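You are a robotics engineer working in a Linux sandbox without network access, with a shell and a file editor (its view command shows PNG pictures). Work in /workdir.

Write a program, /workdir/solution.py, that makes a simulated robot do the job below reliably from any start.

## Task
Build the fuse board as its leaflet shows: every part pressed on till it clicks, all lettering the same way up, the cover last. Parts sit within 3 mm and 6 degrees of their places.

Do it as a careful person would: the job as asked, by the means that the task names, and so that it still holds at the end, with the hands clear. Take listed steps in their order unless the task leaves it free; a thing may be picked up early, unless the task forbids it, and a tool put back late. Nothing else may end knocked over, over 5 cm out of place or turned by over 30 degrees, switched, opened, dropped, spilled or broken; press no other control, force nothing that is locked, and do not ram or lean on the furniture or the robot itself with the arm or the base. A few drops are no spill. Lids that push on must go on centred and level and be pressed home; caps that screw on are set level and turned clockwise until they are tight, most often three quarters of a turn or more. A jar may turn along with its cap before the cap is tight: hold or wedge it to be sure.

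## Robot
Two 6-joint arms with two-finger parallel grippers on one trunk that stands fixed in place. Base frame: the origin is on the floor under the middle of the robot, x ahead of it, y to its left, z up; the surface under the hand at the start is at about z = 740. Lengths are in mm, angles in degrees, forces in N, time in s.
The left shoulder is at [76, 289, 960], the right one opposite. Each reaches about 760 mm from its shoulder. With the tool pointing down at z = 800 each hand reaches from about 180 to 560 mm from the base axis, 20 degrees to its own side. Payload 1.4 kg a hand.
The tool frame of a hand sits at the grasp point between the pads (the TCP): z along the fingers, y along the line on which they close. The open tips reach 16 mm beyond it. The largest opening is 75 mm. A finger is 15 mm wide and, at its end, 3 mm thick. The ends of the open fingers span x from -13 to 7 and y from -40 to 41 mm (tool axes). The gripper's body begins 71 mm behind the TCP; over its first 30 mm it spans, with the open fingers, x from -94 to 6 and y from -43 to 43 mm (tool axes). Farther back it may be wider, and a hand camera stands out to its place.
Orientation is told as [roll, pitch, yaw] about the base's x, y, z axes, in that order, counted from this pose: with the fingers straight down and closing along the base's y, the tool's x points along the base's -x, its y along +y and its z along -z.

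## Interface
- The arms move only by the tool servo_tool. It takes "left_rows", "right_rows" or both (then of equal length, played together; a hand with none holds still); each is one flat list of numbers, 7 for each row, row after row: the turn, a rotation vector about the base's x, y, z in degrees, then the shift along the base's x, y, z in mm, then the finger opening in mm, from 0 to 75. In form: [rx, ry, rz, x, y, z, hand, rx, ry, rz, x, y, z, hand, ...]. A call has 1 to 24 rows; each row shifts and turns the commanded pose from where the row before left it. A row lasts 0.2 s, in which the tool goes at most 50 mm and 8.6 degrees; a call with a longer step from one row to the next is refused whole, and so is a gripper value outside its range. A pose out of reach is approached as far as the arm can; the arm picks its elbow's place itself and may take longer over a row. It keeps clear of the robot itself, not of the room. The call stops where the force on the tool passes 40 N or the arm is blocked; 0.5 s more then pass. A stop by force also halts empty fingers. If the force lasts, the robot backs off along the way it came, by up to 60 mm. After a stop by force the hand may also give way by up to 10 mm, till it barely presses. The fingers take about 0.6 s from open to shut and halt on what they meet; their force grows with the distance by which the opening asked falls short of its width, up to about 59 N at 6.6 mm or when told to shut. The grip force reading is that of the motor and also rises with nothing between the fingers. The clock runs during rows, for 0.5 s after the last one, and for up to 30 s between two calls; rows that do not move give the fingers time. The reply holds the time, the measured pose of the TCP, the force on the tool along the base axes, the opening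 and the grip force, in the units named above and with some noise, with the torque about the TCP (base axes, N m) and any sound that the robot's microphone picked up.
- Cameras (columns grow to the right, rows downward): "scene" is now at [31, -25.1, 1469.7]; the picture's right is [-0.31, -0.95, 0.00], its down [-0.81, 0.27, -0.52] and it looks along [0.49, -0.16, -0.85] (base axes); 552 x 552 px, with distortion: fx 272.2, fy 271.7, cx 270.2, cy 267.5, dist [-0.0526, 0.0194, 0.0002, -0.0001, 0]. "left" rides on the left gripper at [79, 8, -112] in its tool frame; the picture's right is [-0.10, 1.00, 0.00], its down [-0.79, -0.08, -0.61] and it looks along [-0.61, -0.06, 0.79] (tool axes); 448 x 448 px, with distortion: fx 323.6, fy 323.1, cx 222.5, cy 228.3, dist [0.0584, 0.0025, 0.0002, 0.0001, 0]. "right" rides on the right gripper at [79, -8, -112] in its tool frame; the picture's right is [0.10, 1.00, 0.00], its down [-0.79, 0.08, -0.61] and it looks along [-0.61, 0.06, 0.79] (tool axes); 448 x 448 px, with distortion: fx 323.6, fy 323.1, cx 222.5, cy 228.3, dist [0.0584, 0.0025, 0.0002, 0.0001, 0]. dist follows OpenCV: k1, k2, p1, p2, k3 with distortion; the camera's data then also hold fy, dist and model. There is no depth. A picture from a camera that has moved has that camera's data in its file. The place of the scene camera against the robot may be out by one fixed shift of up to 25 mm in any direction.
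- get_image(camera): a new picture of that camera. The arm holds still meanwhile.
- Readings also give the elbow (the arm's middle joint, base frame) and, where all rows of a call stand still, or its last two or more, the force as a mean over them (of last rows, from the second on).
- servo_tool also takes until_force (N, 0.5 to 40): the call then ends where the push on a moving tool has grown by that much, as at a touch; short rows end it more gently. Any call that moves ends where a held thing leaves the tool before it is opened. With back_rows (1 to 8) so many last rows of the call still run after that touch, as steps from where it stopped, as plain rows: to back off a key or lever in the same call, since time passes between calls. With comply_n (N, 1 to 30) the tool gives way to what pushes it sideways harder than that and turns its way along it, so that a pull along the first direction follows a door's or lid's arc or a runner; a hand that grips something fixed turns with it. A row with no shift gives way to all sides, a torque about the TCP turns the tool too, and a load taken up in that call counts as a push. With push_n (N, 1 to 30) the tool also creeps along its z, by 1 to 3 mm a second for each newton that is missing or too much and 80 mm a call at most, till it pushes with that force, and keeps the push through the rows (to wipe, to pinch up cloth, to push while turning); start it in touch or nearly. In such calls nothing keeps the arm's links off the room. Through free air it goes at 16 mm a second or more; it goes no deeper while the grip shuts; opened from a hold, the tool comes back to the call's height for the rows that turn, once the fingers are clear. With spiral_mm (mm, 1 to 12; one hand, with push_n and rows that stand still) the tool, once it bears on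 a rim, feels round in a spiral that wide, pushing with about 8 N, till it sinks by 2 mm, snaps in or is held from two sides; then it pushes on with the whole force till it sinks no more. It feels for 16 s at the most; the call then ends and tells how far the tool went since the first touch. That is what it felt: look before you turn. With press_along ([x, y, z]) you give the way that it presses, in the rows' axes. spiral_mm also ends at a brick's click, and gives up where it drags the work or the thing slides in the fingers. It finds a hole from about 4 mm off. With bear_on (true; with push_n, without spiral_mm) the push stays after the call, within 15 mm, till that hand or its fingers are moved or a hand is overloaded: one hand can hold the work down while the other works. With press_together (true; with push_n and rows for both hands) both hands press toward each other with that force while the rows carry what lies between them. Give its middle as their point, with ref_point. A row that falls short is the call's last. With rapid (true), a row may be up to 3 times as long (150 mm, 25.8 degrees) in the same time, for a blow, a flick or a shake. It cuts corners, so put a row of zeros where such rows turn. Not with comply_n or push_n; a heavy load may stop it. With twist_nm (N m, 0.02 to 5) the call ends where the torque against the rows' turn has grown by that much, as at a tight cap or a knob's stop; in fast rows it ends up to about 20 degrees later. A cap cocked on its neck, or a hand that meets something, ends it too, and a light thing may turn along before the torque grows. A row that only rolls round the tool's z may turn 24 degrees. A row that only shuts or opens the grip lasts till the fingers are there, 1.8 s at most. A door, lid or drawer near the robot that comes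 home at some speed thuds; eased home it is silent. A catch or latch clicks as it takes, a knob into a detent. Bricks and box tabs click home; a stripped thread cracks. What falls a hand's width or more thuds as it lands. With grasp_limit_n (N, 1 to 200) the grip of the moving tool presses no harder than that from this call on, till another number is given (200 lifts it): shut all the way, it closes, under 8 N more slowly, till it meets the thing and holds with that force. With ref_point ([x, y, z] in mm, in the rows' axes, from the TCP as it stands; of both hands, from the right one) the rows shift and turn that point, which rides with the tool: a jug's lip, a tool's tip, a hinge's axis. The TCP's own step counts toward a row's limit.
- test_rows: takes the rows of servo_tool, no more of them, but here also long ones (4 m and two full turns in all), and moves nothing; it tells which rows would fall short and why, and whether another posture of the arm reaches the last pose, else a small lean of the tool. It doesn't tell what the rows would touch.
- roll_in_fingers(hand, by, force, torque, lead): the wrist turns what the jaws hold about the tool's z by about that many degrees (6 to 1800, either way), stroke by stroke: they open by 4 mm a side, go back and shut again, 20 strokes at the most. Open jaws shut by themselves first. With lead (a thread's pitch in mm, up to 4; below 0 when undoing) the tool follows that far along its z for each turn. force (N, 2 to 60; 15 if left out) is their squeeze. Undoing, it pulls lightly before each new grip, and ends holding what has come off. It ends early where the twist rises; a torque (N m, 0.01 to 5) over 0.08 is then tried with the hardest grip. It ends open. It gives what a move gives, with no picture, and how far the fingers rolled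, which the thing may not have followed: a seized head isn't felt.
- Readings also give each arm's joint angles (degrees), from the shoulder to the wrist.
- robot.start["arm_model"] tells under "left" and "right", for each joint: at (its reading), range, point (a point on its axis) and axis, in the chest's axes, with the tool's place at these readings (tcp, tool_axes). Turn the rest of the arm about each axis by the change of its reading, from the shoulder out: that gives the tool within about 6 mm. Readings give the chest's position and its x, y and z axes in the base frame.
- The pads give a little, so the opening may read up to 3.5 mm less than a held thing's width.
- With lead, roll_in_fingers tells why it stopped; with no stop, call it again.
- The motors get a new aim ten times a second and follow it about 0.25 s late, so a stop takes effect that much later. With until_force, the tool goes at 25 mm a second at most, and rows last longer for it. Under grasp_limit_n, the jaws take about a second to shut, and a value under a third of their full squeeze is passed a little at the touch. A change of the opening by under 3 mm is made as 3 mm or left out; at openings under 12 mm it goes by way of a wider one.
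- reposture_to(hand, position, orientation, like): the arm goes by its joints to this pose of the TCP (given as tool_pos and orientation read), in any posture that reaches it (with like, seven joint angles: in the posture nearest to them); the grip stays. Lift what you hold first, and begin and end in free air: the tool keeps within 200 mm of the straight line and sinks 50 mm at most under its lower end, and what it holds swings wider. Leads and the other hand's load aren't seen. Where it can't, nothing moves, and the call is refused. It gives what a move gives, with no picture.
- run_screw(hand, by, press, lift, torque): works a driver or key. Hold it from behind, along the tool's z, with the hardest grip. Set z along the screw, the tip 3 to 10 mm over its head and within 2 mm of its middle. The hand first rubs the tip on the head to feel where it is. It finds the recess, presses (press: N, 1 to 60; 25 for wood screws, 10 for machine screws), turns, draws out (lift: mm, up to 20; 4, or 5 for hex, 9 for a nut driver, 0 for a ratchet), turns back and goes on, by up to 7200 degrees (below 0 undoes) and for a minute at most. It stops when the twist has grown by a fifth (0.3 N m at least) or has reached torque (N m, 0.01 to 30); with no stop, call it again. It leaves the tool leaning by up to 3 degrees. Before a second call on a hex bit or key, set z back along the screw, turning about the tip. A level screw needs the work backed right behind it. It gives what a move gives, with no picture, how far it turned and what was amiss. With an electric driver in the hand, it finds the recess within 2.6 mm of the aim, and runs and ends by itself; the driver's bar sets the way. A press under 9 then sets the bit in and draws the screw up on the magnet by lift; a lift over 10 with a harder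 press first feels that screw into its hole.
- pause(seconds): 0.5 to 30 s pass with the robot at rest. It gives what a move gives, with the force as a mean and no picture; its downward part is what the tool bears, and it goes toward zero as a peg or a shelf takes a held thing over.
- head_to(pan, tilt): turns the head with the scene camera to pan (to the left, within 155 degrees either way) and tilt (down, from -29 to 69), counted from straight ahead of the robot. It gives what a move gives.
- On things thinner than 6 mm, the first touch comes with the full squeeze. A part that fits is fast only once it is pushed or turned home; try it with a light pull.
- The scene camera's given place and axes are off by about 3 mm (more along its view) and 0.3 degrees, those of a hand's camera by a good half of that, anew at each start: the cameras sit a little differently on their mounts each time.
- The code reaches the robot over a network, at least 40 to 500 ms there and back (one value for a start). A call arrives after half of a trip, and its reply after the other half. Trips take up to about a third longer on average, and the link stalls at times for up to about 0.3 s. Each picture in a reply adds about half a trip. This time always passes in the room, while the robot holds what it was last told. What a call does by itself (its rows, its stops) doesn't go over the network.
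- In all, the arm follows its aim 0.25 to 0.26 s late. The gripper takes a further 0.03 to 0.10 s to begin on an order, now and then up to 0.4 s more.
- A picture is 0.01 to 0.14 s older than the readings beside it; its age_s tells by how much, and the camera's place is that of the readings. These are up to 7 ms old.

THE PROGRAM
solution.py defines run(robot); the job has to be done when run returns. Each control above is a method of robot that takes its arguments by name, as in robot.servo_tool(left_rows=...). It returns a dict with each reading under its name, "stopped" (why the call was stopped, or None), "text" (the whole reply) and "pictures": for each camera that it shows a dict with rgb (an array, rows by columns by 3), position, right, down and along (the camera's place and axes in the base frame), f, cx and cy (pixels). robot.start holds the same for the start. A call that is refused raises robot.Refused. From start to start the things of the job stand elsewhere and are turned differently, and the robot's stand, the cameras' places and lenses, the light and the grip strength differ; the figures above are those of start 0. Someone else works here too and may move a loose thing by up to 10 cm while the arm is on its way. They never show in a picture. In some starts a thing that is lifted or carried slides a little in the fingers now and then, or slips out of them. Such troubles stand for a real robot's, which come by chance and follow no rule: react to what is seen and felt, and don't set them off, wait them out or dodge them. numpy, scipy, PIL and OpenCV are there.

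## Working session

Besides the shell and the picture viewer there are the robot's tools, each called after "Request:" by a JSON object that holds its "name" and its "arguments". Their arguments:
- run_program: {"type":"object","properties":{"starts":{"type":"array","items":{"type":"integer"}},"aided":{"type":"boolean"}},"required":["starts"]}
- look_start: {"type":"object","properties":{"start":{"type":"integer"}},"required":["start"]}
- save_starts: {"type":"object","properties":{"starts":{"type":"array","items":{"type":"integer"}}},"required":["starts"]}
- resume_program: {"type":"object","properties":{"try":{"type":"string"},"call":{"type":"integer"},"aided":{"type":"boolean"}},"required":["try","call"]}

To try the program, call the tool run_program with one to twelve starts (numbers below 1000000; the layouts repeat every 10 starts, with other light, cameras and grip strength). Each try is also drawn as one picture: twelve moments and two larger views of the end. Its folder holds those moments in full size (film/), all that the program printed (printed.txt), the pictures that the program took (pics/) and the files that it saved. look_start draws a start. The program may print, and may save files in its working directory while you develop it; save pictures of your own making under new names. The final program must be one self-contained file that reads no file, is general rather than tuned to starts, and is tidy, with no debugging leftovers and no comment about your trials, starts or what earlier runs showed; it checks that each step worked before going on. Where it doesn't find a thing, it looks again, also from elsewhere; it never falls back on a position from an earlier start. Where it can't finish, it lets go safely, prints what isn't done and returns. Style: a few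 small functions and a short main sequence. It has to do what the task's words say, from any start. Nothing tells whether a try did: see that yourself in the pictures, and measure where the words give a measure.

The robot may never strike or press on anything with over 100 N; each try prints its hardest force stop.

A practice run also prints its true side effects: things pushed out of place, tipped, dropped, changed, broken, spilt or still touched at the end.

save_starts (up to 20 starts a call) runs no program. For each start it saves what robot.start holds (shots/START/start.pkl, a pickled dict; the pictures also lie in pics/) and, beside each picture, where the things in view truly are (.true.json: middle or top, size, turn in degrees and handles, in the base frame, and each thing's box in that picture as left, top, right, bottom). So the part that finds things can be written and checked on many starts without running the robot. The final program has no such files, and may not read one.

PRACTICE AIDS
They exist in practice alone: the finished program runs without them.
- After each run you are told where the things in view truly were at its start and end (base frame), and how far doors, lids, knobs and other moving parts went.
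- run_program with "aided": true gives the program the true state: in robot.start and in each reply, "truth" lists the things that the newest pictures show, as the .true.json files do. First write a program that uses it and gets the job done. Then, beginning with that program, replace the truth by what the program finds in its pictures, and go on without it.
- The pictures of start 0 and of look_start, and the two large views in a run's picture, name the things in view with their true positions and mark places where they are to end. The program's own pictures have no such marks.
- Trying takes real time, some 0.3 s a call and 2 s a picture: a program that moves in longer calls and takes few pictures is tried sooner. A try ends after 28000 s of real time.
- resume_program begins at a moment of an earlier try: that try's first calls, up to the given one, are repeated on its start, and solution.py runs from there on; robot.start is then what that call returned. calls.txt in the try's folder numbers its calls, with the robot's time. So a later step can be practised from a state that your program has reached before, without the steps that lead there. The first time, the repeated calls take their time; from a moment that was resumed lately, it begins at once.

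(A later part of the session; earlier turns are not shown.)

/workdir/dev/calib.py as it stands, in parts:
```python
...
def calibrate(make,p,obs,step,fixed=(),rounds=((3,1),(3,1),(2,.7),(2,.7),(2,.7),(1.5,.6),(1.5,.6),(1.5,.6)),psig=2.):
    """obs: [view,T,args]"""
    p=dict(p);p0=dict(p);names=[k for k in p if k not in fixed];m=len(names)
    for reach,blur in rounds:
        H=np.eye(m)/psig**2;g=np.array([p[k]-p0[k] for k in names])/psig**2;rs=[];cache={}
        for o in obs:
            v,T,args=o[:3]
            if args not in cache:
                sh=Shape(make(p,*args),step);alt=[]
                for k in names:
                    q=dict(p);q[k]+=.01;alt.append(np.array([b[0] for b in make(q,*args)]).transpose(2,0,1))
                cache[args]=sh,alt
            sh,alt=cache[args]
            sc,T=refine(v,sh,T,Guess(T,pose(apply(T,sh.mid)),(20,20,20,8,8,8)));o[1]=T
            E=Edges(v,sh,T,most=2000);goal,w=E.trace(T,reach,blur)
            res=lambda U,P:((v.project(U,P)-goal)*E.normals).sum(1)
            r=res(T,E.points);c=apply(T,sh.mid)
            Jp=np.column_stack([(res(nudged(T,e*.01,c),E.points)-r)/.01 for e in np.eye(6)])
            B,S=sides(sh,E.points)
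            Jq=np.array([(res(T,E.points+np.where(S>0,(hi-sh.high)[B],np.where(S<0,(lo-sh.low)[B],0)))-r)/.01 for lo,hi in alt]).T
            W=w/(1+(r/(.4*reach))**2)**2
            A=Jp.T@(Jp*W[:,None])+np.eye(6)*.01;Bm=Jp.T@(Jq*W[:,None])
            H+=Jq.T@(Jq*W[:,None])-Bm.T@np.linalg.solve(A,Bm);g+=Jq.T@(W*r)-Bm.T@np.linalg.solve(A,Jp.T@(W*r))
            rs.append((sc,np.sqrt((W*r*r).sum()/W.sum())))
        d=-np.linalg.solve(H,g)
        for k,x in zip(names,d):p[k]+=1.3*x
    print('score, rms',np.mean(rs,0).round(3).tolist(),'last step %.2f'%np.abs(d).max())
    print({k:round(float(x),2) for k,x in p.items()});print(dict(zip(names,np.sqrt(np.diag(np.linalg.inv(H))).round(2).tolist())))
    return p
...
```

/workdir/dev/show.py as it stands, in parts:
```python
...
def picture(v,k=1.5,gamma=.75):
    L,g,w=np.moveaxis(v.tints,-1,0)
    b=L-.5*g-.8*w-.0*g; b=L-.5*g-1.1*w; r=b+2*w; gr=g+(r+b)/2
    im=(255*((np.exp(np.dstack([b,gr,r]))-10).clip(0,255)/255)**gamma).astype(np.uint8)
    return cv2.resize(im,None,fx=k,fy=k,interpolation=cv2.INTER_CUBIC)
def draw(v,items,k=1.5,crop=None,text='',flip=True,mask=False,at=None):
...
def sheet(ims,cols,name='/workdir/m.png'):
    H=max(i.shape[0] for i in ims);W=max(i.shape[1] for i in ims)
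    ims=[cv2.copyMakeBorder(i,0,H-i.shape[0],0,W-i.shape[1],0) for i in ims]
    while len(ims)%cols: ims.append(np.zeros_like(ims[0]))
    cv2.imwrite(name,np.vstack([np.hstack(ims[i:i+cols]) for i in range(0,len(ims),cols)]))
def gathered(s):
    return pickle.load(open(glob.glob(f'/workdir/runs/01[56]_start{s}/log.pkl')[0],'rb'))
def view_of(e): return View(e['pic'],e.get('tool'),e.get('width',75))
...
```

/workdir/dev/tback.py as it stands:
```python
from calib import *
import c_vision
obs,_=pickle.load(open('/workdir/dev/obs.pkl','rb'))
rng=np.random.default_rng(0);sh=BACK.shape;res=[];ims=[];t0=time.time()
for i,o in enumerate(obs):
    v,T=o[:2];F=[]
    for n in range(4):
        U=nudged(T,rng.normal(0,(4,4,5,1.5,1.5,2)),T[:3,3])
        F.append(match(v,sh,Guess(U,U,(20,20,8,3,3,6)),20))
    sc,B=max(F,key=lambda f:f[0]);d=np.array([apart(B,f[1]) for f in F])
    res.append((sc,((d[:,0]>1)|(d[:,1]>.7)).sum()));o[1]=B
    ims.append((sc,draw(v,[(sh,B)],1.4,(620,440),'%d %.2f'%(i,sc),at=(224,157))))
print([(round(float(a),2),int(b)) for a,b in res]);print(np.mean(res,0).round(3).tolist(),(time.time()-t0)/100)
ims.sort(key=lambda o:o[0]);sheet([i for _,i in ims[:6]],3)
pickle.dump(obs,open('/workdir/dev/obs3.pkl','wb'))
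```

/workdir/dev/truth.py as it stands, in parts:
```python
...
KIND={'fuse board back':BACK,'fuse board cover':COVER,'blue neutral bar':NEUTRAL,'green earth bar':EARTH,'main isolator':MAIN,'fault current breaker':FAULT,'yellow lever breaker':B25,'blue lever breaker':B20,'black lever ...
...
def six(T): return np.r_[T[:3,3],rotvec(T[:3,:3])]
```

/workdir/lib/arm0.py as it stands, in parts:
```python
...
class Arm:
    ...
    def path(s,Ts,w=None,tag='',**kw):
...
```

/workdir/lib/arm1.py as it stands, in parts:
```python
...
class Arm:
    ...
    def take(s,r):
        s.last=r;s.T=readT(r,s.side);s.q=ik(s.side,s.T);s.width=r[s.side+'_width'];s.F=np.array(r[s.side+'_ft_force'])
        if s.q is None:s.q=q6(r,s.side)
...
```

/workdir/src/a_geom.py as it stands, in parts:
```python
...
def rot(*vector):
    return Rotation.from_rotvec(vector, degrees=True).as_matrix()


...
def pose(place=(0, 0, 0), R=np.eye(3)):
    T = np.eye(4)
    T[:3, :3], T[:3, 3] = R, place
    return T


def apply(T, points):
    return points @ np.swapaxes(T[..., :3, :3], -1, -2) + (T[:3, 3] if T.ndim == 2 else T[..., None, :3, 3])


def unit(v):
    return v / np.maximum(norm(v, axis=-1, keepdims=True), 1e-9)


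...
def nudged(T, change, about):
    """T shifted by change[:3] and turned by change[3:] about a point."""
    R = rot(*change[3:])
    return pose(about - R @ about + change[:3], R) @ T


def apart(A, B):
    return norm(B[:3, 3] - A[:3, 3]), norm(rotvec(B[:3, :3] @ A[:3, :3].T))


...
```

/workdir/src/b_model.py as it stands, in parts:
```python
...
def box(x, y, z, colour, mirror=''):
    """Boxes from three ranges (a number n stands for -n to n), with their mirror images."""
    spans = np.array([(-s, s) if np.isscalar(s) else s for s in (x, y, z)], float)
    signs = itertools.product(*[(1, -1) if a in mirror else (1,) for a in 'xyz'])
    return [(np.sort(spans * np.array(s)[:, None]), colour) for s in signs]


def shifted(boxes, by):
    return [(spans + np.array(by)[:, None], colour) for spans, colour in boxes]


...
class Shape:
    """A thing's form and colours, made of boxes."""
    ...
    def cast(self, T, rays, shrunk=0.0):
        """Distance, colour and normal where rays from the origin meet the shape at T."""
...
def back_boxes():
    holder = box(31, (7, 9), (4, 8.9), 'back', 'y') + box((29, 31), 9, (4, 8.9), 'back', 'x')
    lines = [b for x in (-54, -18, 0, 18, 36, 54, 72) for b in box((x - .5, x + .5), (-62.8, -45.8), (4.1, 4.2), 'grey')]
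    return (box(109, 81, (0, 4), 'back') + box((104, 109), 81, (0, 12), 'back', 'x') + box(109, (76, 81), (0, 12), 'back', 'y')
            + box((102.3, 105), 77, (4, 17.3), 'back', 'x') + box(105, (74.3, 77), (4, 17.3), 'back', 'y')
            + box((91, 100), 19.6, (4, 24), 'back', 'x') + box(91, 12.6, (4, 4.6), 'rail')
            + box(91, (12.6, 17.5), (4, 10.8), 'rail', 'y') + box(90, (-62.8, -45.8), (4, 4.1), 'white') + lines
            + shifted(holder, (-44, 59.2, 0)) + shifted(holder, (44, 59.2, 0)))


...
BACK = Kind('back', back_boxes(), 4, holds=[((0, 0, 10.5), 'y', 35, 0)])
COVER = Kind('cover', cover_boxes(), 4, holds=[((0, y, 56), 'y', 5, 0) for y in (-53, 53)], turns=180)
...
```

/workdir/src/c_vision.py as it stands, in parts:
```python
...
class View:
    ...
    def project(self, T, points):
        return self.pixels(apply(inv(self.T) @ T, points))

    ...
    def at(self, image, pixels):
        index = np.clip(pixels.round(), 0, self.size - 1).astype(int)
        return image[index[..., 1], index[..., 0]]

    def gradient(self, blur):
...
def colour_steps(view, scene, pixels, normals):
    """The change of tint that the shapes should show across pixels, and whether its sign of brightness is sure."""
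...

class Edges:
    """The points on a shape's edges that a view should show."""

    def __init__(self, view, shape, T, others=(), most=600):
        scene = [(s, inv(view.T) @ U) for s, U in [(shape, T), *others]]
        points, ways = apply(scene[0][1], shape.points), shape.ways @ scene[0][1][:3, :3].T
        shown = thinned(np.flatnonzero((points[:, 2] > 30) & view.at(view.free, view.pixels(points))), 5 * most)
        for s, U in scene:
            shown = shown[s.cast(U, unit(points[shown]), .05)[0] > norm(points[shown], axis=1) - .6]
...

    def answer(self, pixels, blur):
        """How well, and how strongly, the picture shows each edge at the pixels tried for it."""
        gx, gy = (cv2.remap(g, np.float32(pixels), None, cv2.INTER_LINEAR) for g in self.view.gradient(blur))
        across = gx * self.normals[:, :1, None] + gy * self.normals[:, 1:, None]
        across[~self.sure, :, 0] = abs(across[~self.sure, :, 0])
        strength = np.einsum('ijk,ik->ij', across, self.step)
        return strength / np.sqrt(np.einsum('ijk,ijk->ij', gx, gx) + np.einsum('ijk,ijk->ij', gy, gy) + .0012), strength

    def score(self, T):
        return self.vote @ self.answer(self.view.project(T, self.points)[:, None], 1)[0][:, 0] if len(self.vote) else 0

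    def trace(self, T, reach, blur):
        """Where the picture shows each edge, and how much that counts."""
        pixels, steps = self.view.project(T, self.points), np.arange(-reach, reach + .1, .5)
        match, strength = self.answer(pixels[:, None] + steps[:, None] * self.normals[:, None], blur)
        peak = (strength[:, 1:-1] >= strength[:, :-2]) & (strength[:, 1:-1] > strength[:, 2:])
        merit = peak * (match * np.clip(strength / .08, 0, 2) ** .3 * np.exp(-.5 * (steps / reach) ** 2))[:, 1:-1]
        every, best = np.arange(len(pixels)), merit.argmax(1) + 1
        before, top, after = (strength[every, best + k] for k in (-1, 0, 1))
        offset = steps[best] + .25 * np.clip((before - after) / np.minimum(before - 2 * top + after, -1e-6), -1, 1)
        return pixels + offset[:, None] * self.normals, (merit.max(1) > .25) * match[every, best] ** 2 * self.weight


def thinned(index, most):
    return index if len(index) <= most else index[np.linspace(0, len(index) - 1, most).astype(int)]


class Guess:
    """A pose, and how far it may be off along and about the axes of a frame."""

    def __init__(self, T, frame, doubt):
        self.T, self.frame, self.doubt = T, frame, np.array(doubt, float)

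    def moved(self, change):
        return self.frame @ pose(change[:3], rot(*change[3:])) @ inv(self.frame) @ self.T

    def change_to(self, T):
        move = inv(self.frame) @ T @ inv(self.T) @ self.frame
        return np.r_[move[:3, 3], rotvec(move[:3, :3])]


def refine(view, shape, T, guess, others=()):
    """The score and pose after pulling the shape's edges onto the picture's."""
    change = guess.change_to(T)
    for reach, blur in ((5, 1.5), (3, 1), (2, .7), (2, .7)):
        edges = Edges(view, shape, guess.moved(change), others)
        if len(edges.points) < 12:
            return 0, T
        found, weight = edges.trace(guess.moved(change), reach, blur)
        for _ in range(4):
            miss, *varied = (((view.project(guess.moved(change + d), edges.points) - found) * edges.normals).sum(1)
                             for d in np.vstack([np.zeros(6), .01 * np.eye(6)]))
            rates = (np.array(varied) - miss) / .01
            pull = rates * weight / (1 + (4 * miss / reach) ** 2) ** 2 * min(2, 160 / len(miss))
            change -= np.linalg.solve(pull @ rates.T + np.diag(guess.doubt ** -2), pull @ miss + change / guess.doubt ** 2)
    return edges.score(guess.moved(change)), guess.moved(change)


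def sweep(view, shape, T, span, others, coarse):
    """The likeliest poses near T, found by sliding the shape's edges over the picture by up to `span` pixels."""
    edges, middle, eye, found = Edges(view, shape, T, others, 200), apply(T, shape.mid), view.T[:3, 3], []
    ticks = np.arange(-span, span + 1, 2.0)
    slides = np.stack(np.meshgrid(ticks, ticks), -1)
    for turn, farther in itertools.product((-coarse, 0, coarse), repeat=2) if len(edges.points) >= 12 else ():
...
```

View /workdir/m.png

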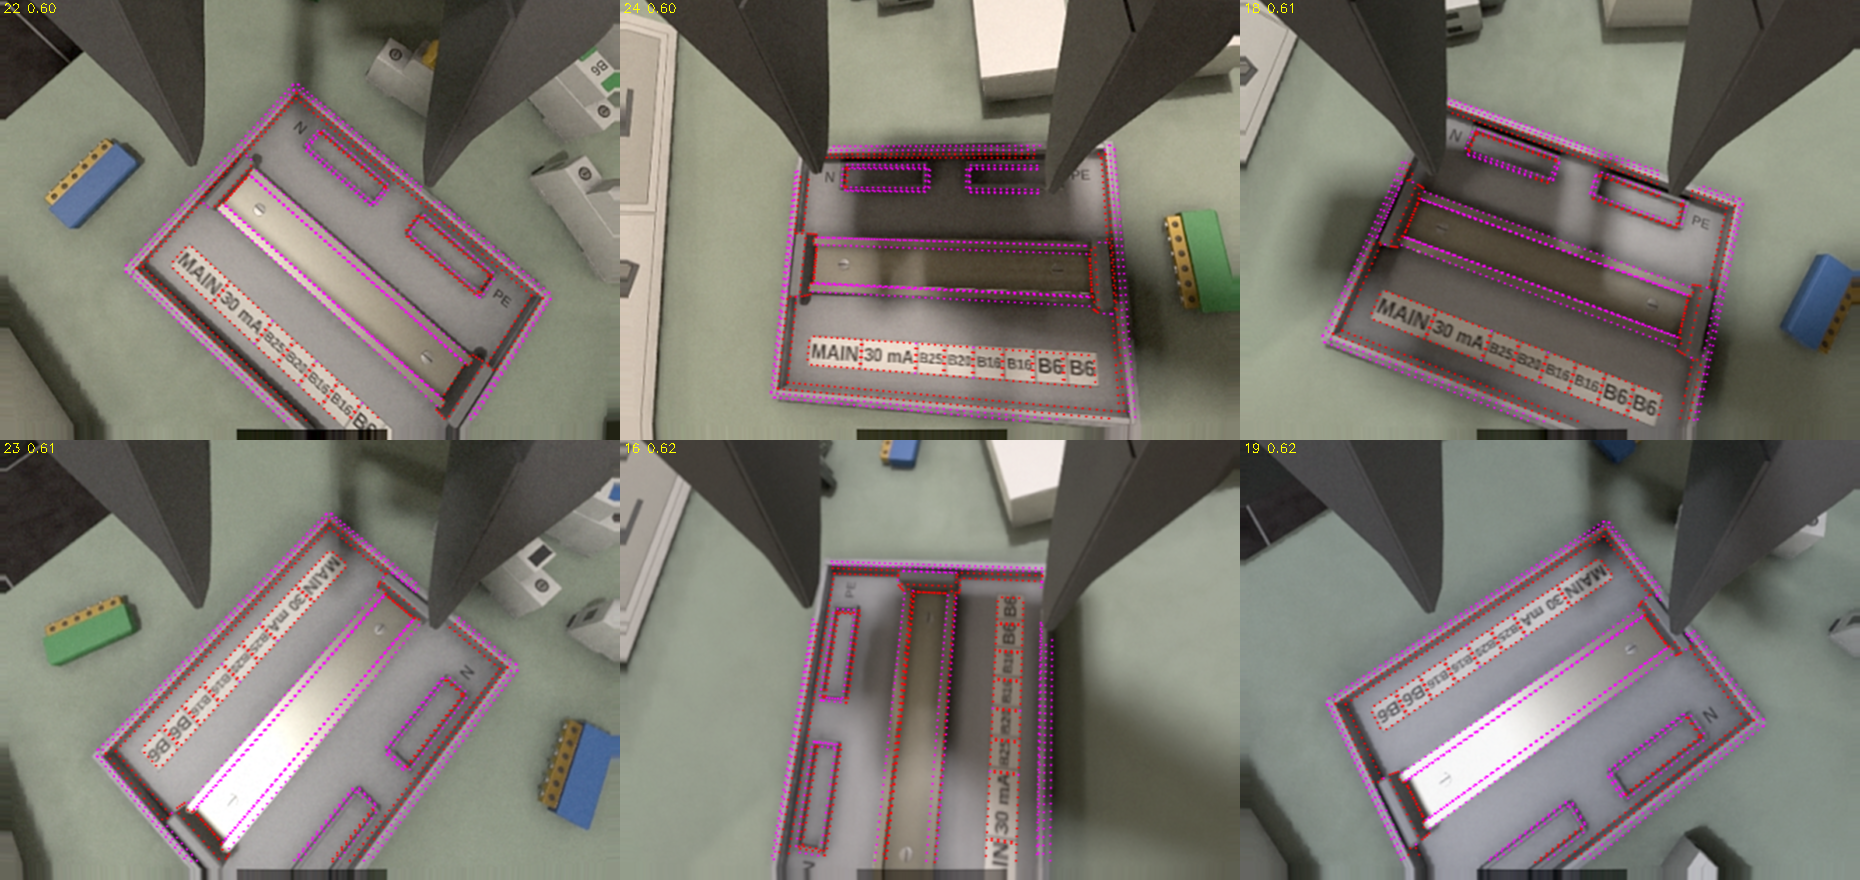

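```bash
cd /workdir; python3 - <<'E'
s=open('src/c_vision.py').read()
a=s.index('def refine(')
s=s[:a]+'''def anneal(edges, guess, change, reach):
    """The change of pose near the given one under which the most edges show, by a search from coarse to fine."""
    pixels, rates = edges.place(guess, change)
    table = edges.answer(edges.across(pixels, np.arange(-2 * reach, 2 * reach + .1, .5)), 1)[0] * edges.vote[:, None]
    rng, tries, rows = np.random.default_rng(0), np.zeros((1, 6)), np.arange(len(table)) * table.shape[1]
    for blur in np.geomspace(reach / 2, .5, 8):
        scatter = inv(rates @ rates.T / len(table) * 2 / blur ** 2 + np.diag(guess.doubt ** -2))
        tries = np.vstack([tries, rng.choice(tries, 1200) + rng.multivariate_normal(np.zeros(6), scatter, 1200)])
        soft = cv2.GaussianBlur(cv2.dilate(table, np.ones((1, 2 * int(blur) + 1))), (21, 1), blur)
        columns = np.clip(2 * tries @ rates + 4 * reach + .5, 0, 8 * reach).astype(int)
        scores = soft.take(rows + columns).sum(1) - guess.surprise(change + tries)
        tries = tries[np.argsort(-scores)[:40]]
    return change + tries[0]


def refine(view, shape, change, guess, others=()):
    """The score and pose after pulling the shape's edges onto the picture's."""
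    for reach in (3, 2):
        edges = Edges(view, shape, guess.moved(change), others)
        if len(edges.points) < 12:
            return 0, guess.T
        found, weight = edges.trace(guess.moved(change), reach, .7)
        for _ in range(4):
            pixels, rates = edges.place(guess, change)
            miss = ((pixels - found) * edges.normals).sum(1)
            pull = rates * weight / (1 + (4 * miss / reach) ** 2) ** 2 * min(2, 160 / len(miss))
            change = change - np.linalg.solve(pull @ rates.T + np.diag(guess.doubt ** -2), pull @ miss + change / guess.doubt ** 2)
    return edges.score(guess.moved(change)), guess.moved(change)


def slides(edges, guess, span):
    """The likeliest changes of pose, found by sliding the edges over the picture by up to `span` pixels."""
    view, ticks = edges.view, np.arange(-span, span + 1, 2.0)
    grid, pixels = np.stack(np.meshgrid(ticks, ticks), -1), view.project(guess.T, edges.points)
    scores = (edges.vote @ edges.answer(pixels[:, None] + grid.reshape(-1, 2), 2)[0]).reshape(len(ticks), -1)
    peaks = scores >= cv2.dilate(scores, np.ones((5, 5)))
    rates = edges.place(guess, np.zeros(6))[1]
    solver = inv(rates @ rates.T / len(pixels) + np.diag(guess.doubt ** -2)) @ rates / len(pixels)
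    return [solver @ edges.normals @ slide for slide in grid[peaks][np.argsort(-scores[peaks])[:3]]]


def match(view, shape, guess, span, others=()):
    """The score and pose of the best fit within about `span` pixels of the guess."""
    edges = Edges(view, shape, guess.T, others, 300)
    if len(edges.points) < 12:
        return 0, guess.T
    changes = [anneal(edges, guess, start, min(span, 10)) for start in (slides(edges, guess, span) if span > 10 else [np.zeros(6)])]
    best = max(changes, key=lambda change: edges.score(guess.moved(change)) - guess.surprise(change))
    return refine(view, shape, anneal(edges, guess, best, 5), guess, others)
'''
a=s.index('    def change_to');b=s.index('def anneal')
s=s[:a]+'''    def surprise(self, change):
        return ((change / self.doubt) ** 2).sum(-1) * .004


'''+s[b:]
s=s.replace('''    def answer(self, pixels, blur):''','''    def across(self, pixels, steps):
        return pixels[:, None] + steps[:, None] * self.normals[:, None]

    def place(self, guess, change):
        """The points' pixels under a change of pose, and how fast each part of the change moves them across."""
        pixels, *varied = (self.view.project(guess.moved(change + d), self.points) for d in .01 * np.eye(7, 6, -1))
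        return pixels, ((np.array(varied) - pixels) * self.normals).sum(-1) / .01

    def answer(self, pixels, blur):''')
s=s.replace("self.answer(pixels[:, None] + steps[:, None] * self.normals[:, None], blur)","self.answer(self.across(pixels, steps), blur)")
open('src/c_vision.py','w').write(s)
s=open('dev/calib.py').read()
s=s.replace("refine(v,sh,T,Guess","refine(v,sh,np.zeros(6),Guess")
open('dev/calib.py','w').write(s)
E
python3 dev/tback.py
```

```text
[(0.65, 0), (0.62, 1), (0.71, 2), (0.67, 2), (0.67, 1), (0.72, 2), (0.66, 0), (0.66, 0), (0.67, 0), (0.67, 2), (0.75, 2), (0.75, 2), (0.65, 0), (0.73, 0), (0.79, 0), (0.63, 3), (0.62, 3), (0.71, 0), (0.61, 3), (0.62, 0), (0.7, 0), (0.64, 0), (0.6, 0), (0.6, 0), (0.6, 3)]
[0.668, 1.04] 0.17348904132843018
```

```bash
cd /workdir; cat > dev/tann.py <<'E'
from calib import *
import c_vision as C
obs=pickle.load(open('/workdir/dev/obs3.pkl','rb'));sh=BACK.shape
P=dict(n=1200,el=40,dil=1,soft=1,st=8,jit=2,ab=1,reach=10,b0=.5,pw=1,own=0)
def anneal(edges, guess, change, reach):
    if reach==10: reach=P['reach']
    pixels, rates = edges.place(guess, change)
    table = edges.answer(edges.across(pixels, np.arange(-2 * reach, 2 * reach + .1, .5)), P['ab'])[0]
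    table=np.sign(table)*abs(table)**P['pw']* edges.vote[:, None]
    rng, tries, rows = np.random.default_rng(0), np.zeros((1, 6)), np.arange(len(table)) * table.shape[1]
    for blur in np.geomspace(reach*P['b0'], .5, P['st']):
        scatter = inv(rates @ rates.T / len(table) * P['jit'] / blur ** 2 + np.diag(guess.doubt ** -2))
        tries = np.vstack([tries, rng.choice(tries, P['n']) + rng.multivariate_normal(np.zeros(6), scatter, P['n'])])
        soft = cv2.GaussianBlur(cv2.dilate(table, np.ones((1, 2 * int(blur*P['dil']) + 1))), (21, 1), blur*P['soft']+.01)
        columns = np.clip(2 * tries @ rates + 4 * reach + .5, 0, 8 * reach).astype(int)
        scores = soft.take(rows + columns).sum(1) - guess.surprise(change + tries)
        tries = tries[np.argsort(-scores)[:P['el']]]
    return change + tries[0]
C.anneal=anneal
def test(verbose=False,**kw):
    old=dict(P);P.update(kw);rng=np.random.default_rng(0);R=[];t0=time.time()
    for i,o in enumerate(obs):
        v,T=o[:2]
        for n in range(3):
            U=nudged(T,rng.normal(0,(4,4,5,1.5,1.5,2)),T[:3,3])
            sc,B=match(v,sh,Guess(U,U,(20,20,8,3,3,6)),20);d=apart(T,B);R.append((sc,d[0]>1.5 or d[1]>1))
            if verbose and R[-1][1]:print(i,'%.2f'%sc,six(inv(T)@B),six(inv(T)@U))
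    print(kw,np.mean(R,0).round(3).tolist(),'%.2f'%((time.time()-t0)/75));P.update(old)
if __name__=='__main__':
    test(True)
    for kw in (dict(dil=0),dict(dil=0,soft=.5),dict(dil=.5,soft=.5),dict(el=150),dict(st=14),dict(jit=6),dict(jit=1),dict(ab=1.5),dict(pw=2),dict(reach=14)): test(**kw)
E
python3 dev/tann.py
```

```text
0 0.63 [-0.6  0.1 -1.1  0.9 -0.4 -0.1] [-4.4  4.8 -3.4  1.1 -1.8  0. ]
1 0.58 [-3.1 -0.  -0.   0.1  0.1 -0. ] [ 1.3 -3.9 -0.9 -0.4  0.8  0.7]
2 0.71 [-1.2 -0.7  2.5 -1.1  0.3  0.1] [-3.6  5.   1.4 -2.  -0.7  4. ]
3 0.66 [-1.2 -0.6  1.9 -0.9  0.3  0.2] [ 5.1 -1.2  8.6 -0.4 -0.8 -0.5]
3 0.67 [-1.  -0.4  1.2 -0.5 -0.   0.1] [-5.9  5.7  3.3  0.3 -3.3  1.3]
7 0.65 [ 2.8  0.1  0.1 -0.7  0.   0. ] [-3.8 -9.9  1.8 -0.6  0.6  0.8]
9 0.64 [ 1.8  0.5  2.   0.7  0.1 -0. ] [ 0.2  2.7 -7.3  2.7  1.9 -0.5]
12 0.61 [ 2.4  0.   0.1 -0.1  0.4 -0.1] [ 4.1 -1.3 -3.7 -1.5 -2.5  3.1]
15 0.55 [-0.8 -1.  -0.8  2.6 -0.3  0.3] [-10.6  -5.   -4.2   1.9   1.6   0. ]
15 0.64 [-0.9  0.4 -2.6 -3.3 -0.8  0.6] [-0.3  3.  -6.4 -2.1 -0.8 -0.8]
15 0.63 [-2.   0.3 -4.  -0.8  0.3  1. ] [  0.9   2.4 -14.6  -0.3   1.6  -2. ]
16 0.61 [-2.  -0.1  0.8 -0.5 -0.2 -0.1] [-2.7 -2.8 -5.9 -0.8 -2.2  1.5]
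16 0.62 [-2.  -0.2  1.1 -0.6 -0.8 -0.2] [-2.8  4.7  2.7 -0.1 -5.7 -0. ]
17 0.68 [-1.1  0.1 -0.7  1.2 -1.1 -0.1] [-2.6 -3.7  1.8  1.7 -0.8  0.6]
18 0.59 [ 1.5 -0.1 -1.5 -0.3 -0.1  0. ] [-3.9 -0.5  1.9  0.6  0.  -0.6]
18 0.58 [ 0.7 -0.3  0.4 -1.5  1.1  0.2] [-2.8  5.5  3.1  0.5 -0.4 -0.7]
18 0.62 [ 1.9 -0.2  2.6 -0.8  2.2  0.1] [-2.6  3.8  5.9  2.1  2.1  0.6]
21 0.62 [-1.1  0.3 -1.2  0.8 -0.8 -0.2] [ 1.8 -3.1 -5.   1.5 -1.   0.7]
24 0.57 [-2.1 -0.4 -2.9 -1.2 -0.7  0.2] [-4.3 -5.1 -2.7 -0.2 -0.8 -0. ]
{} [0.654, 0.253] 0.23
{'dil': 0} [0.654, 0.307] 0.22
{'dil': 0, 'soft': 0.5} [0.654, 0.32] 0.21
{'dil': 0.5, 'soft': 0.5} [0.657, 0.253] 0.21
{'el': 150} [0.654, 0.28] 0.22
{'st': 14} [0.654, 0.32] 0.21
{'jit': 6} [0.656, 0.253] 0.16
{'jit': 1} [0.655, 0.293] 0.17
{'ab': 1.5} [0.653, 0.307] 0.17
{'pw': 2} [0.657, 0.227] 0.17
{'reach': 14} [0.655, 0.307] 0.18
```

```bash
cd /workdir; cat > dev/tann.py <<'E'
from calib import *
import c_vision as C
obs=pickle.load(open('/workdir/dev/obs3.pkl','rb'));sh=BACK.shape
P=dict(n=1200,el=40,st=8,jit=4,ab=.8,reach=10,b0=.5,pw=2,end=.6,floor=.08,gain=.3,stub=0,step=4)
def peaks(edges,pixels,reach):
    match,strength=edges.answer(edges.across(pixels, np.arange(-reach, reach + .1, .5)), P['ab'])
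    peak=strength>=cv2.dilate(strength,np.ones((1,5)))
    return peak*np.maximum(match,0)**P['pw']*np.clip(strength/P['floor'],0,2)**P['gain']* edges.vote[:, None]
def soften(table,blur):
    return cv2.filter2D(table,-1,np.exp(-.5*(np.arange(-24,25)/2/blur)**2)[None])
def anneal(edges, guess, change, reach):
    if reach==10: reach=P['reach']
    pixels, rates = edges.place(guess, change)
    table=peaks(edges,pixels,2*reach)
    rng, tries, rows = np.random.default_rng(0), np.zeros((1, 6)), np.arange(len(table)) * table.shape[1]
    for blur in np.geomspace(reach*P['b0'], P['end'], P['st']):
        scatter = inv(rates @ rates.T / len(table) * P['jit'] / blur ** 2 + np.diag(guess.doubt ** -2))
        tries = np.vstack([tries, rng.choice(tries, P['n']) + rng.multivariate_normal(np.zeros(6), scatter, P['n'])])
        soft = soften(table,max(P['end'],blur*.6))
        columns = np.clip(2 * tries @ rates + 4 * reach + .5, 0, 8 * reach).astype(int)
        scores = soft.take(rows + columns).sum(1) - guess.surprise(change + tries)
        tries = tries[np.argsort(-scores)[:P['el']]]
    return change + tries[0]
C.anneal=anneal
Edges.score=lambda e,T:soften(peaks(e,e.view.project(T,e.points),3),P['end'])[:,6].sum()
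def test(verbose=False,**kw):
    old=dict(P);P.update(kw);rng=np.random.default_rng(0);R=[];t0=time.time()
    bx=[b for b in back_boxes() if b[1]!='grey' or not P['stub']]
    if P['stub']==1: bx+=[b for x in (-54, -18, 0, 18, 36, 54, 72) for y in((-62.8,-58.7),(-49.9,-45.8)) for b in box((x - .6, x + .6), y, (4.1, 4.2), 'grey')]
    sh=Shape(bx,P['step'])
    for i,o in enumerate(obs):
        v,T=o[:2];F=[]
        for n in range(4):
            U=nudged(T,rng.normal(0,(4,4,5,1.5,1.5,2)),T[:3,3])
            F.append(match(v,sh,Guess(U,U,(20,20,8,3,3,6)),20))
        s0,B=max(F,key=lambda f:f[0])
        for sc,U in F:
            d=apart(U,B);R.append((sc,d[0]>1.5 or d[1]>1,d[0]))
            if verbose and R[-1][1]:print(i,'%.2f %.2f'%(s0,sc),six(inv(B)@U))
    print(kw,np.mean(R,0).round(3).tolist(),'%.2f'%((time.time()-t0)/100));P.update(old)
if __name__=='__main__':
    test(True)
    for kw in (dict(stub=1),dict(stub=2),dict(gain=1,floor=.15),dict(end=.9),dict(jit=1.5),dict(b0=.3),dict(n=4000,el=100),dict(ab=1.2)): test(**kw)
E
python3 dev/tann.py
```

```text
2 0.60 0.58 [ 1.5  0.9 -3.2  1.1 -0.6 -0.2]
2 0.60 0.59 [ 1.4  0.8 -2.6  0.9 -0.2 -0.1]
2 0.60 0.58 [ 1.4  1.  -3.2  1.1 -0.8 -0.3]
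8 0.60 0.58 [ 0.4 -0.2 -0.3  0.3  1.  -0.3]
{} [0.581, 0.04, 0.245] 0.21
{'stub': 1} [0.595, 0.0, 0.154] 0.22
{'stub': 2} [0.6, 0.04, 0.27] 0.19
{'gain': 1, 'floor': 0.15} [0.549, 0.01, 0.207] 0.21
{'end': 0.9} [0.671, 0.01, 0.194] 0.21
{'jit': 1.5} [0.581, 0.02, 0.27] 0.21
{'b0': 0.3} [0.581, 0.02, 0.243] 0.21
{'n': 4000, 'el': 100} [0.581, 0.03, 0.238] 0.35
{'ab': 1.2} [0.518, 0.04, 0.31] 0.15
```

```bash
cd /workdir; python3 - <<'E'
s=open('src/c_vision.py').read()
a=s.index('class Edges:')
s=s[:a]+'''def thinned(index, most):
    return index if len(index) <= most else index[np.linspace(0, len(index) - 1, most).astype(int)]


def bell(steps, width):
    return np.exp(-.5 * (steps / width) ** 2)


class Guess:
    """A pose, and how far it may be off along and about the axes of a frame."""

    def __init__(self, T, frame, doubt):
        self.T, self.frame, self.certainty = T, frame, np.array(doubt, float) ** -2

    def moved(self, change):
        return self.frame @ pose(change[:3], rot(*change[3:])) @ inv(self.frame) @ self.T

    def surprise(self, change):
        return change ** 2 @ self.certainty * .004


class Edges:
    """The points on a shape's edges that a view should show, and the search for them in the picture."""

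    def __init__(self, view, shape, T, others=(), most=600):
        scene = [(s, inv(view.T) @ U) for s, U in [(shape, T), *others]]
        points, ways = apply(scene[0][1], shape.points), shape.ways @ scene[0][1][:3, :3].T
        shown = thinned(np.flatnonzero((points[:, 2] > 30) & view.at(view.free, view.pixels(points))), 5 * most)
        for s, U in scene:
            shown = shown[s.cast(U, unit(points[shown]), .05)[0] > norm(points[shown], axis=1) - .6]
        pixels = view.pixels(points[shown])
        along = view.pixels(points[shown] + ways[shown]) - pixels
        normals = unit(along)[:, ::-1] * (-1, 1)
        step, sure = colour_steps(view, scene, pixels, normals)
        weight = np.minimum(norm(step, axis=1) / .6, 1) * norm(along, axis=1) * points[shown, 2] / view.focal[0]
        kept = thinned(np.flatnonzero(weight > .2), most)
        self.view, self.points, self.sure = view, shape.points[shown[kept]], sure[kept]
        self.normals, self.step = np.float32(normals[kept]), np.float32(unit(step[kept]))
        self.vote = weight[kept] / np.sqrt(abs(self.normals @ self.normals.T) ** 8 @ weight[kept] + 5)
        self.vote /= self.vote.sum() + 1

    def place(self, guess, change):
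        """The points' pixels under a change of pose, and how fast each part of the change moves them across."""
        pixels, *varied = (self.view.project(guess.moved(change + d), self.points) for d in .01 * np.eye(7, 6, -1))
        return pixels, ((np.array(varied) - pixels) * self.normals).sum(-1) / .01

    def answer(self, pixels, blur):
        """How well, and how strongly, the picture shows each edge at the pixels tried for it."""
        gx, gy = (cv2.remap(g, np.float32(pixels), None, cv2.INTER_LINEAR) for g in self.view.gradient(blur))
        across = gx * self.normals[:, :1, None] + gy * self.normals[:, 1:, None]
        across[~self.sure, :, 0] = abs(across[~self.sure, :, 0])
        strength = np.einsum('ijk,ik->ij', across, self.step)
        return strength / np.sqrt(np.einsum('ijk,ijk->ij', gx, gx) + np.einsum('ijk,ijk->ij', gy, gy) + .0012), strength

    def peaks(self, pixels, reach):
        """Steps across the edges, and the votes of the picture's edges that lie at them."""
        steps = np.arange(-reach, reach + .1, .5)
        likeness, strength = self.answer(pixels[:, None] + steps[:, None] * self.normals[:, None], .8)
        peak = strength >= cv2.dilate(strength, np.ones((1, 5)))
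        return steps, peak * likeness ** 2 * np.sqrt(np.clip(strength / .1, 0, 1.5)) * self.vote[:, None]

    def score(self, T):
        steps, votes = self.peaks(self.view.project(T, self.points), 3)
        return (votes @ bell(steps, .8)).sum()

    def slides(self, guess, span):
        """The likeliest changes of pose, found by sliding the edges over the picture by up to `span` pixels."""
        (pixels, rates), ticks = self.place(guess, np.zeros(6)), np.arange(-span, span + 1, 2.0)
        grid = np.stack(np.meshgrid(ticks, ticks), -1)
        scores = (self.vote @ self.answer(pixels[:, None] + grid.reshape(-1, 2), 2)[0]).reshape(len(ticks), -1)
        tops = scores >= cv2.dilate(scores, np.ones((5, 5)))
        solver = inv(rates @ rates.T + len(pixels) * np.diag(guess.certainty)) @ rates @ self.normals
        return [solver @ slide for slide in grid[tops][np.argsort(-scores[tops])[:3]]]

    def anneal(self, guess, change, reach):
        """The change of pose near the given one that gets the most votes, by a search from coarse to fine."""
        pixels, rates = self.place(guess, change)
        steps, votes = self.peaks(pixels, 2 * reach)
        rng, tries, rows = np.random.default_rng(0), np.zeros((1, 6)), np.arange(len(votes)) * len(steps)
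        for blur in np.geomspace(reach / 2, .6, 8):
            scatter = inv(rates @ rates.T / len(votes) * 4 / blur ** 2 + np.diag(guess.certainty))
            tries = np.vstack([tries, rng.choice(tries, 1200) + rng.multivariate_normal(np.zeros(6), scatter, 1200)])
            soft = votes @ bell(steps - steps[:, None], max(.8, .6 * blur))
            columns = np.clip(2 * (tries @ rates - steps[0]) + .5, 0, len(steps) - 1).astype(int)
            tries = tries[np.argsort(guess.surprise(change + tries) - soft.take(rows + columns).sum(1))[:40]]
        return change + tries[0]

    def refine(self, guess, change):
        """The change of pose after pulling the edges onto the nearest ones in the picture."""
        pixels, rates = self.place(guess, change)
        (steps, votes), more = self.peaks(pixels, 4), np.zeros(6)
        for blur in (1.2, 1, .8, .7, .7, .7):
            pull = 200 * votes * bell(steps - (more @ rates)[:, None], blur)
            more = np.linalg.solve(rates * pull.sum(1) @ rates.T + np.diag(guess.certainty),
                                   rates @ pull @ steps - guess.certainty * change)
        return change + more


def match(view, shape, guess, span, others=()):
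    """The score (about 0.6 if good, under 0.25 if not) and pose of the best fit within `span` pixels of the guess."""
    edges = Edges(view, shape, guess.T, others, 300)
    if len(edges.points) < 12:
        return 0, guess.T
    starts = edges.slides(guess, span) if span > 10 else [np.zeros(6)]
    change = max((edges.anneal(guess, start, min(span, 10)) for start in starts),
                 key=lambda change: edges.score(guess.moved(change)) - guess.surprise(change))
    edges = Edges(view, shape, guess.moved(change), others)
    if len(edges.points) < 12:
        return 0, guess.T
    T = guess.moved(edges.refine(guess, edges.anneal(guess, change, 4)))
    return edges.score(T), T
'''
open('src/c_vision.py','w').write(s)
s=open('src/b_model.py').read()
s=s.replace("""    lines = [b for x in (-54, -18, 0, 18, 36, 54, 72) for b in box((x - .5, x + .5), (-62.8, -45.8), (4.1, 4.2), 'grey')]
""","""    lines = [b for x in (-54, -18, 0, 18, 36, 54, 72) for b in shifted(box(.6, (4.4, 8.5), .05, 'grey', 'y'), (x, -54.3, 4.15))]
""")
open('src/b_model.py','w').write(s)
s=open('dev/calib.py').read()
s=s.replace("sc,T=refine(v,sh,np.zeros(6),Guess(T,pose(apply(T,sh.mid)),(20,20,20,8,8,8)));o[1]=T","sc,T=match(v,sh,Guess(T,pose(apply(T,sh.mid)),(20,20,20,8,8,8)),3);o[1]=T")
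s=s.replace("goal,w=E.trace(T,reach,blur)","uv=v.project(T,E.points);st,vo=E.peaks(uv,4);vo=vo*bell(st,reach/2)*len(uv);w=vo.sum(1);goal=uv+E.normals*(vo@st/(w+1e-9))[:,None]")
s=s.replace("W=w/(1+(r/(.4*reach))**2)**2","W=w")
open('dev/calib.py','w').write(s)
E
python3 dev/tback.py
cat > t.py <<'E'
import sys;sys.path.insert(0,'dev')
from show import *
K={k.name:k for k in KIND.values()}
out=[];ims=[]
for s in range(20,30):
  for n,e in enumerate(gathered(s)):
    if n==0:continue
    v=view_of(e);k=K[e['kind']];t0=time.time()
    g=Guess(e['T'],pose(apply(e['T'],k.shape.mid)),(20,20,8,3,3,6))
    sc,T=match(v,k.shape,g,36)
    out.append((s,n,k.name,sc,T,time.time()-t0))
    ims.append((sc,draw(v,[(k.shape,T)],1.5 if k not in(BACK,COVER) else .7,260,'%d %d %.2f'%(s,n,sc))))
pickle.dump(out,open('dev/fits.pkl','wb'))
for k in K: print(k,np.sort([o[3]*100 for o in out if o[2]==k]).round())
print(np.mean([o[5] for o in out]))
ims.sort(key=lambda o:o[0]);sheet([i for _,i in ims[:12]],6)
E
python3 t.py
```

```text
[(0.64, 0), (0.62, 0), (0.68, 0), (0.69, 0), (0.7, 0), (0.75, 0), (0.64, 1), (0.64, 0), (0.64, 0), (0.67, 0), (0.7, 0), (0.7, 0), (0.62, 0), (0.67, 0), (0.7, 0), (0.61, 0), (0.61, 0), (0.66, 0), (0.61, 0), (0.57, 0), (0.61, 0), (0.55, 0), (0.64, 0), (0.56, 0), (0.64, 0)]
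[0.646, 0.04] 0.16313323497772217
back [54. 55. 58. 60. 60. 61. 61. 64. 64. 65.]
cover [76. 76. 81. 84. 84. 85. 85. 86. 88. 89.]
blue neutral bar [69. 72. 72. 74. 76. 78. 78. 79. 83. 85.]
green earth bar [81. 81. 81. 81. 83. 85. 86. 87. 88. 90.]
main isolator [64. 70. 73. 74. 76. 77. 80. 82. 83. 85.]
fault current breaker [70. 74. 75. 75. 77. 78. 79. 80. 82. 82.]
yellow breaker [44. 70. 70. 70. 70. 74. 78. 80. 80. 80.]
blue breaker [42. 52. 60. 65. 67. 75. 77. 77. 81. 81.]
black breaker [53. 56. 61. 61. 61. 62. 65. 65. 66. 67. 68. 68. 69. 69. 69. 71. 72. 72. 72. 74.]
green breaker [45. 55. 56. 59. 60. 61. 62. 62. 62. 62. 69. 70. 71. 73. 75. 77. 80. 80. 81. 84.]
leaflet []
0.11352798144022623
```

View /workdir/m.png

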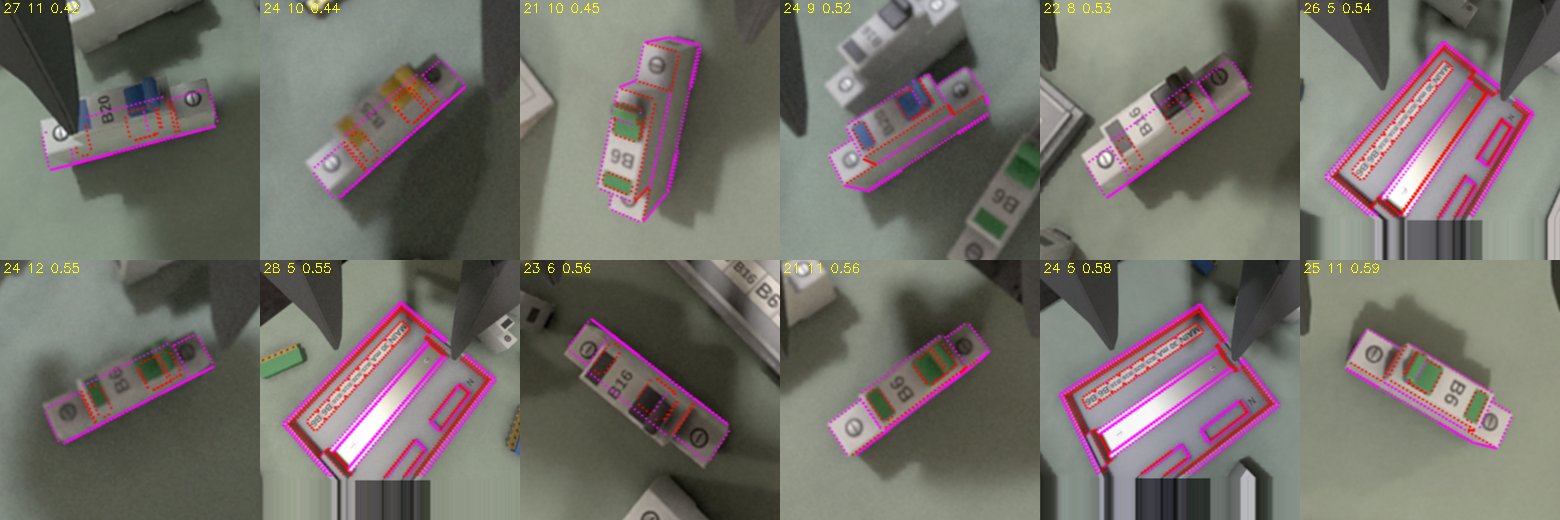

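```bash
cd /workdir; python3 - <<'E'
s=open('src/c_vision.py').read()
a=s.index("        along = view.pixels(points[shown] + ways");b=s.index("    def place(")
s=s[:a]+'''        normals = unit(view.pixels(points[shown] + ways[shown]) - pixels)[:, ::-1] * (-1, 1)
        step, sure = colour_steps(view, scene, pixels, normals)
        kept = thinned(np.flatnonzero(norm(step, axis=1) > .15), most)
        self.view, self.points, self.sure = view, shape.points[shown[kept]], sure[kept]
        self.normals, self.step = np.float32(normals[kept]), np.float32(unit(step[kept]))
        # Edges that crowd together, or that run the way of many others, count for less.
        gaps, alike = np.float32(pixels[kept] - pixels[kept, None]), abs(self.normals @ self.normals.T) ** 8
        crowd = (alike * bell(norm(gaps, axis=-1), 5) * bell(np.einsum('ijk,ik->ij', gaps, self.normals), 1.5)).sum(1)
        weight = np.minimum(norm(step[kept], axis=1), .6 + .5 * norm(step[kept, 1:], axis=1)) * 4 / crowd
        self.vote = weight / np.sqrt(alike @ weight + 5)
        self.vote /= self.vote.sum() + 1

'''+s[b:]
a=s.index("    edges = Edges(view, shape, guess.T, others, 300)")
s=s[:a]+'''    first, fits = Edges(view, shape, guess.T, others, 250), [(0, guess.T)]
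    if len(first.points) >= 12:
        for start in first.slides(guess, span) if span > 10 else [np.zeros(6)]:
            change = first.anneal(guess, start, min(span, 10))
            edges = Edges(view, shape, guess.moved(change), others, 500)
            if len(edges.points) >= 12:
                change = edges.refine(guess, edges.anneal(guess, change, 4))
                fits.append((edges.score(guess.moved(change)) - guess.surprise(change), guess.moved(change)))
    return max(fits, key=lambda fit: fit[0])
'''
open('src/c_vision.py','w').write(s)
E
python3 dev/tback.py;python3 t.py
```

```text
[(0.65, 0), (0.65, 0), (0.66, 0), (0.69, 0), (0.69, 0), (0.75, 0), (0.67, 0), (0.67, 0), (0.64, 0), (0.65, 0), (0.69, 0), (0.74, 0), (0.66, 0), (0.68, 0), (0.69, 0), (0.6, 0), (0.64, 1), (0.65, 0), (0.6, 0), (0.66, 0), (0.63, 0), (0.57, 0), (0.65, 0), (0.62, 0), (0.66, 0)]
[0.659, 0.04] 0.31550452470779417
back [56. 59. 60. 62. 63. 63. 64. 64. 64. 66.]
cover [69. 73. 74. 77. 78. 81. 82. 82. 84. 84.]
blue neutral bar [67. 67. 68. 69. 72. 73. 75. 77. 77. 79.]
green earth bar [76. 78. 79. 80. 80. 82. 82. 82. 83. 84.]
main isolator [59. 60. 65. 66. 69. 71. 73. 75. 79. 80.]
fault current breaker [61. 64. 65. 68. 70. 70. 72. 73. 74. 77.]
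yellow breaker [48. 64. 69. 70. 72. 73. 73. 73. 75. 78.]
blue breaker [44. 54. 58. 65. 72. 73. 74. 77. 77. 78.]
black breaker [56. 60. 63. 64. 64. 64. 65. 65. 65. 66. 66. 66. 67. 69. 69. 69. 70. 71. 72. 74.]
green breaker [56. 64. 64. 65. 66. 66. 67. 67. 67. 68. 70. 72. 72. 73. 74. 75. 76. 78. 78. 80.]
leaflet []
0.19271377325057984
```

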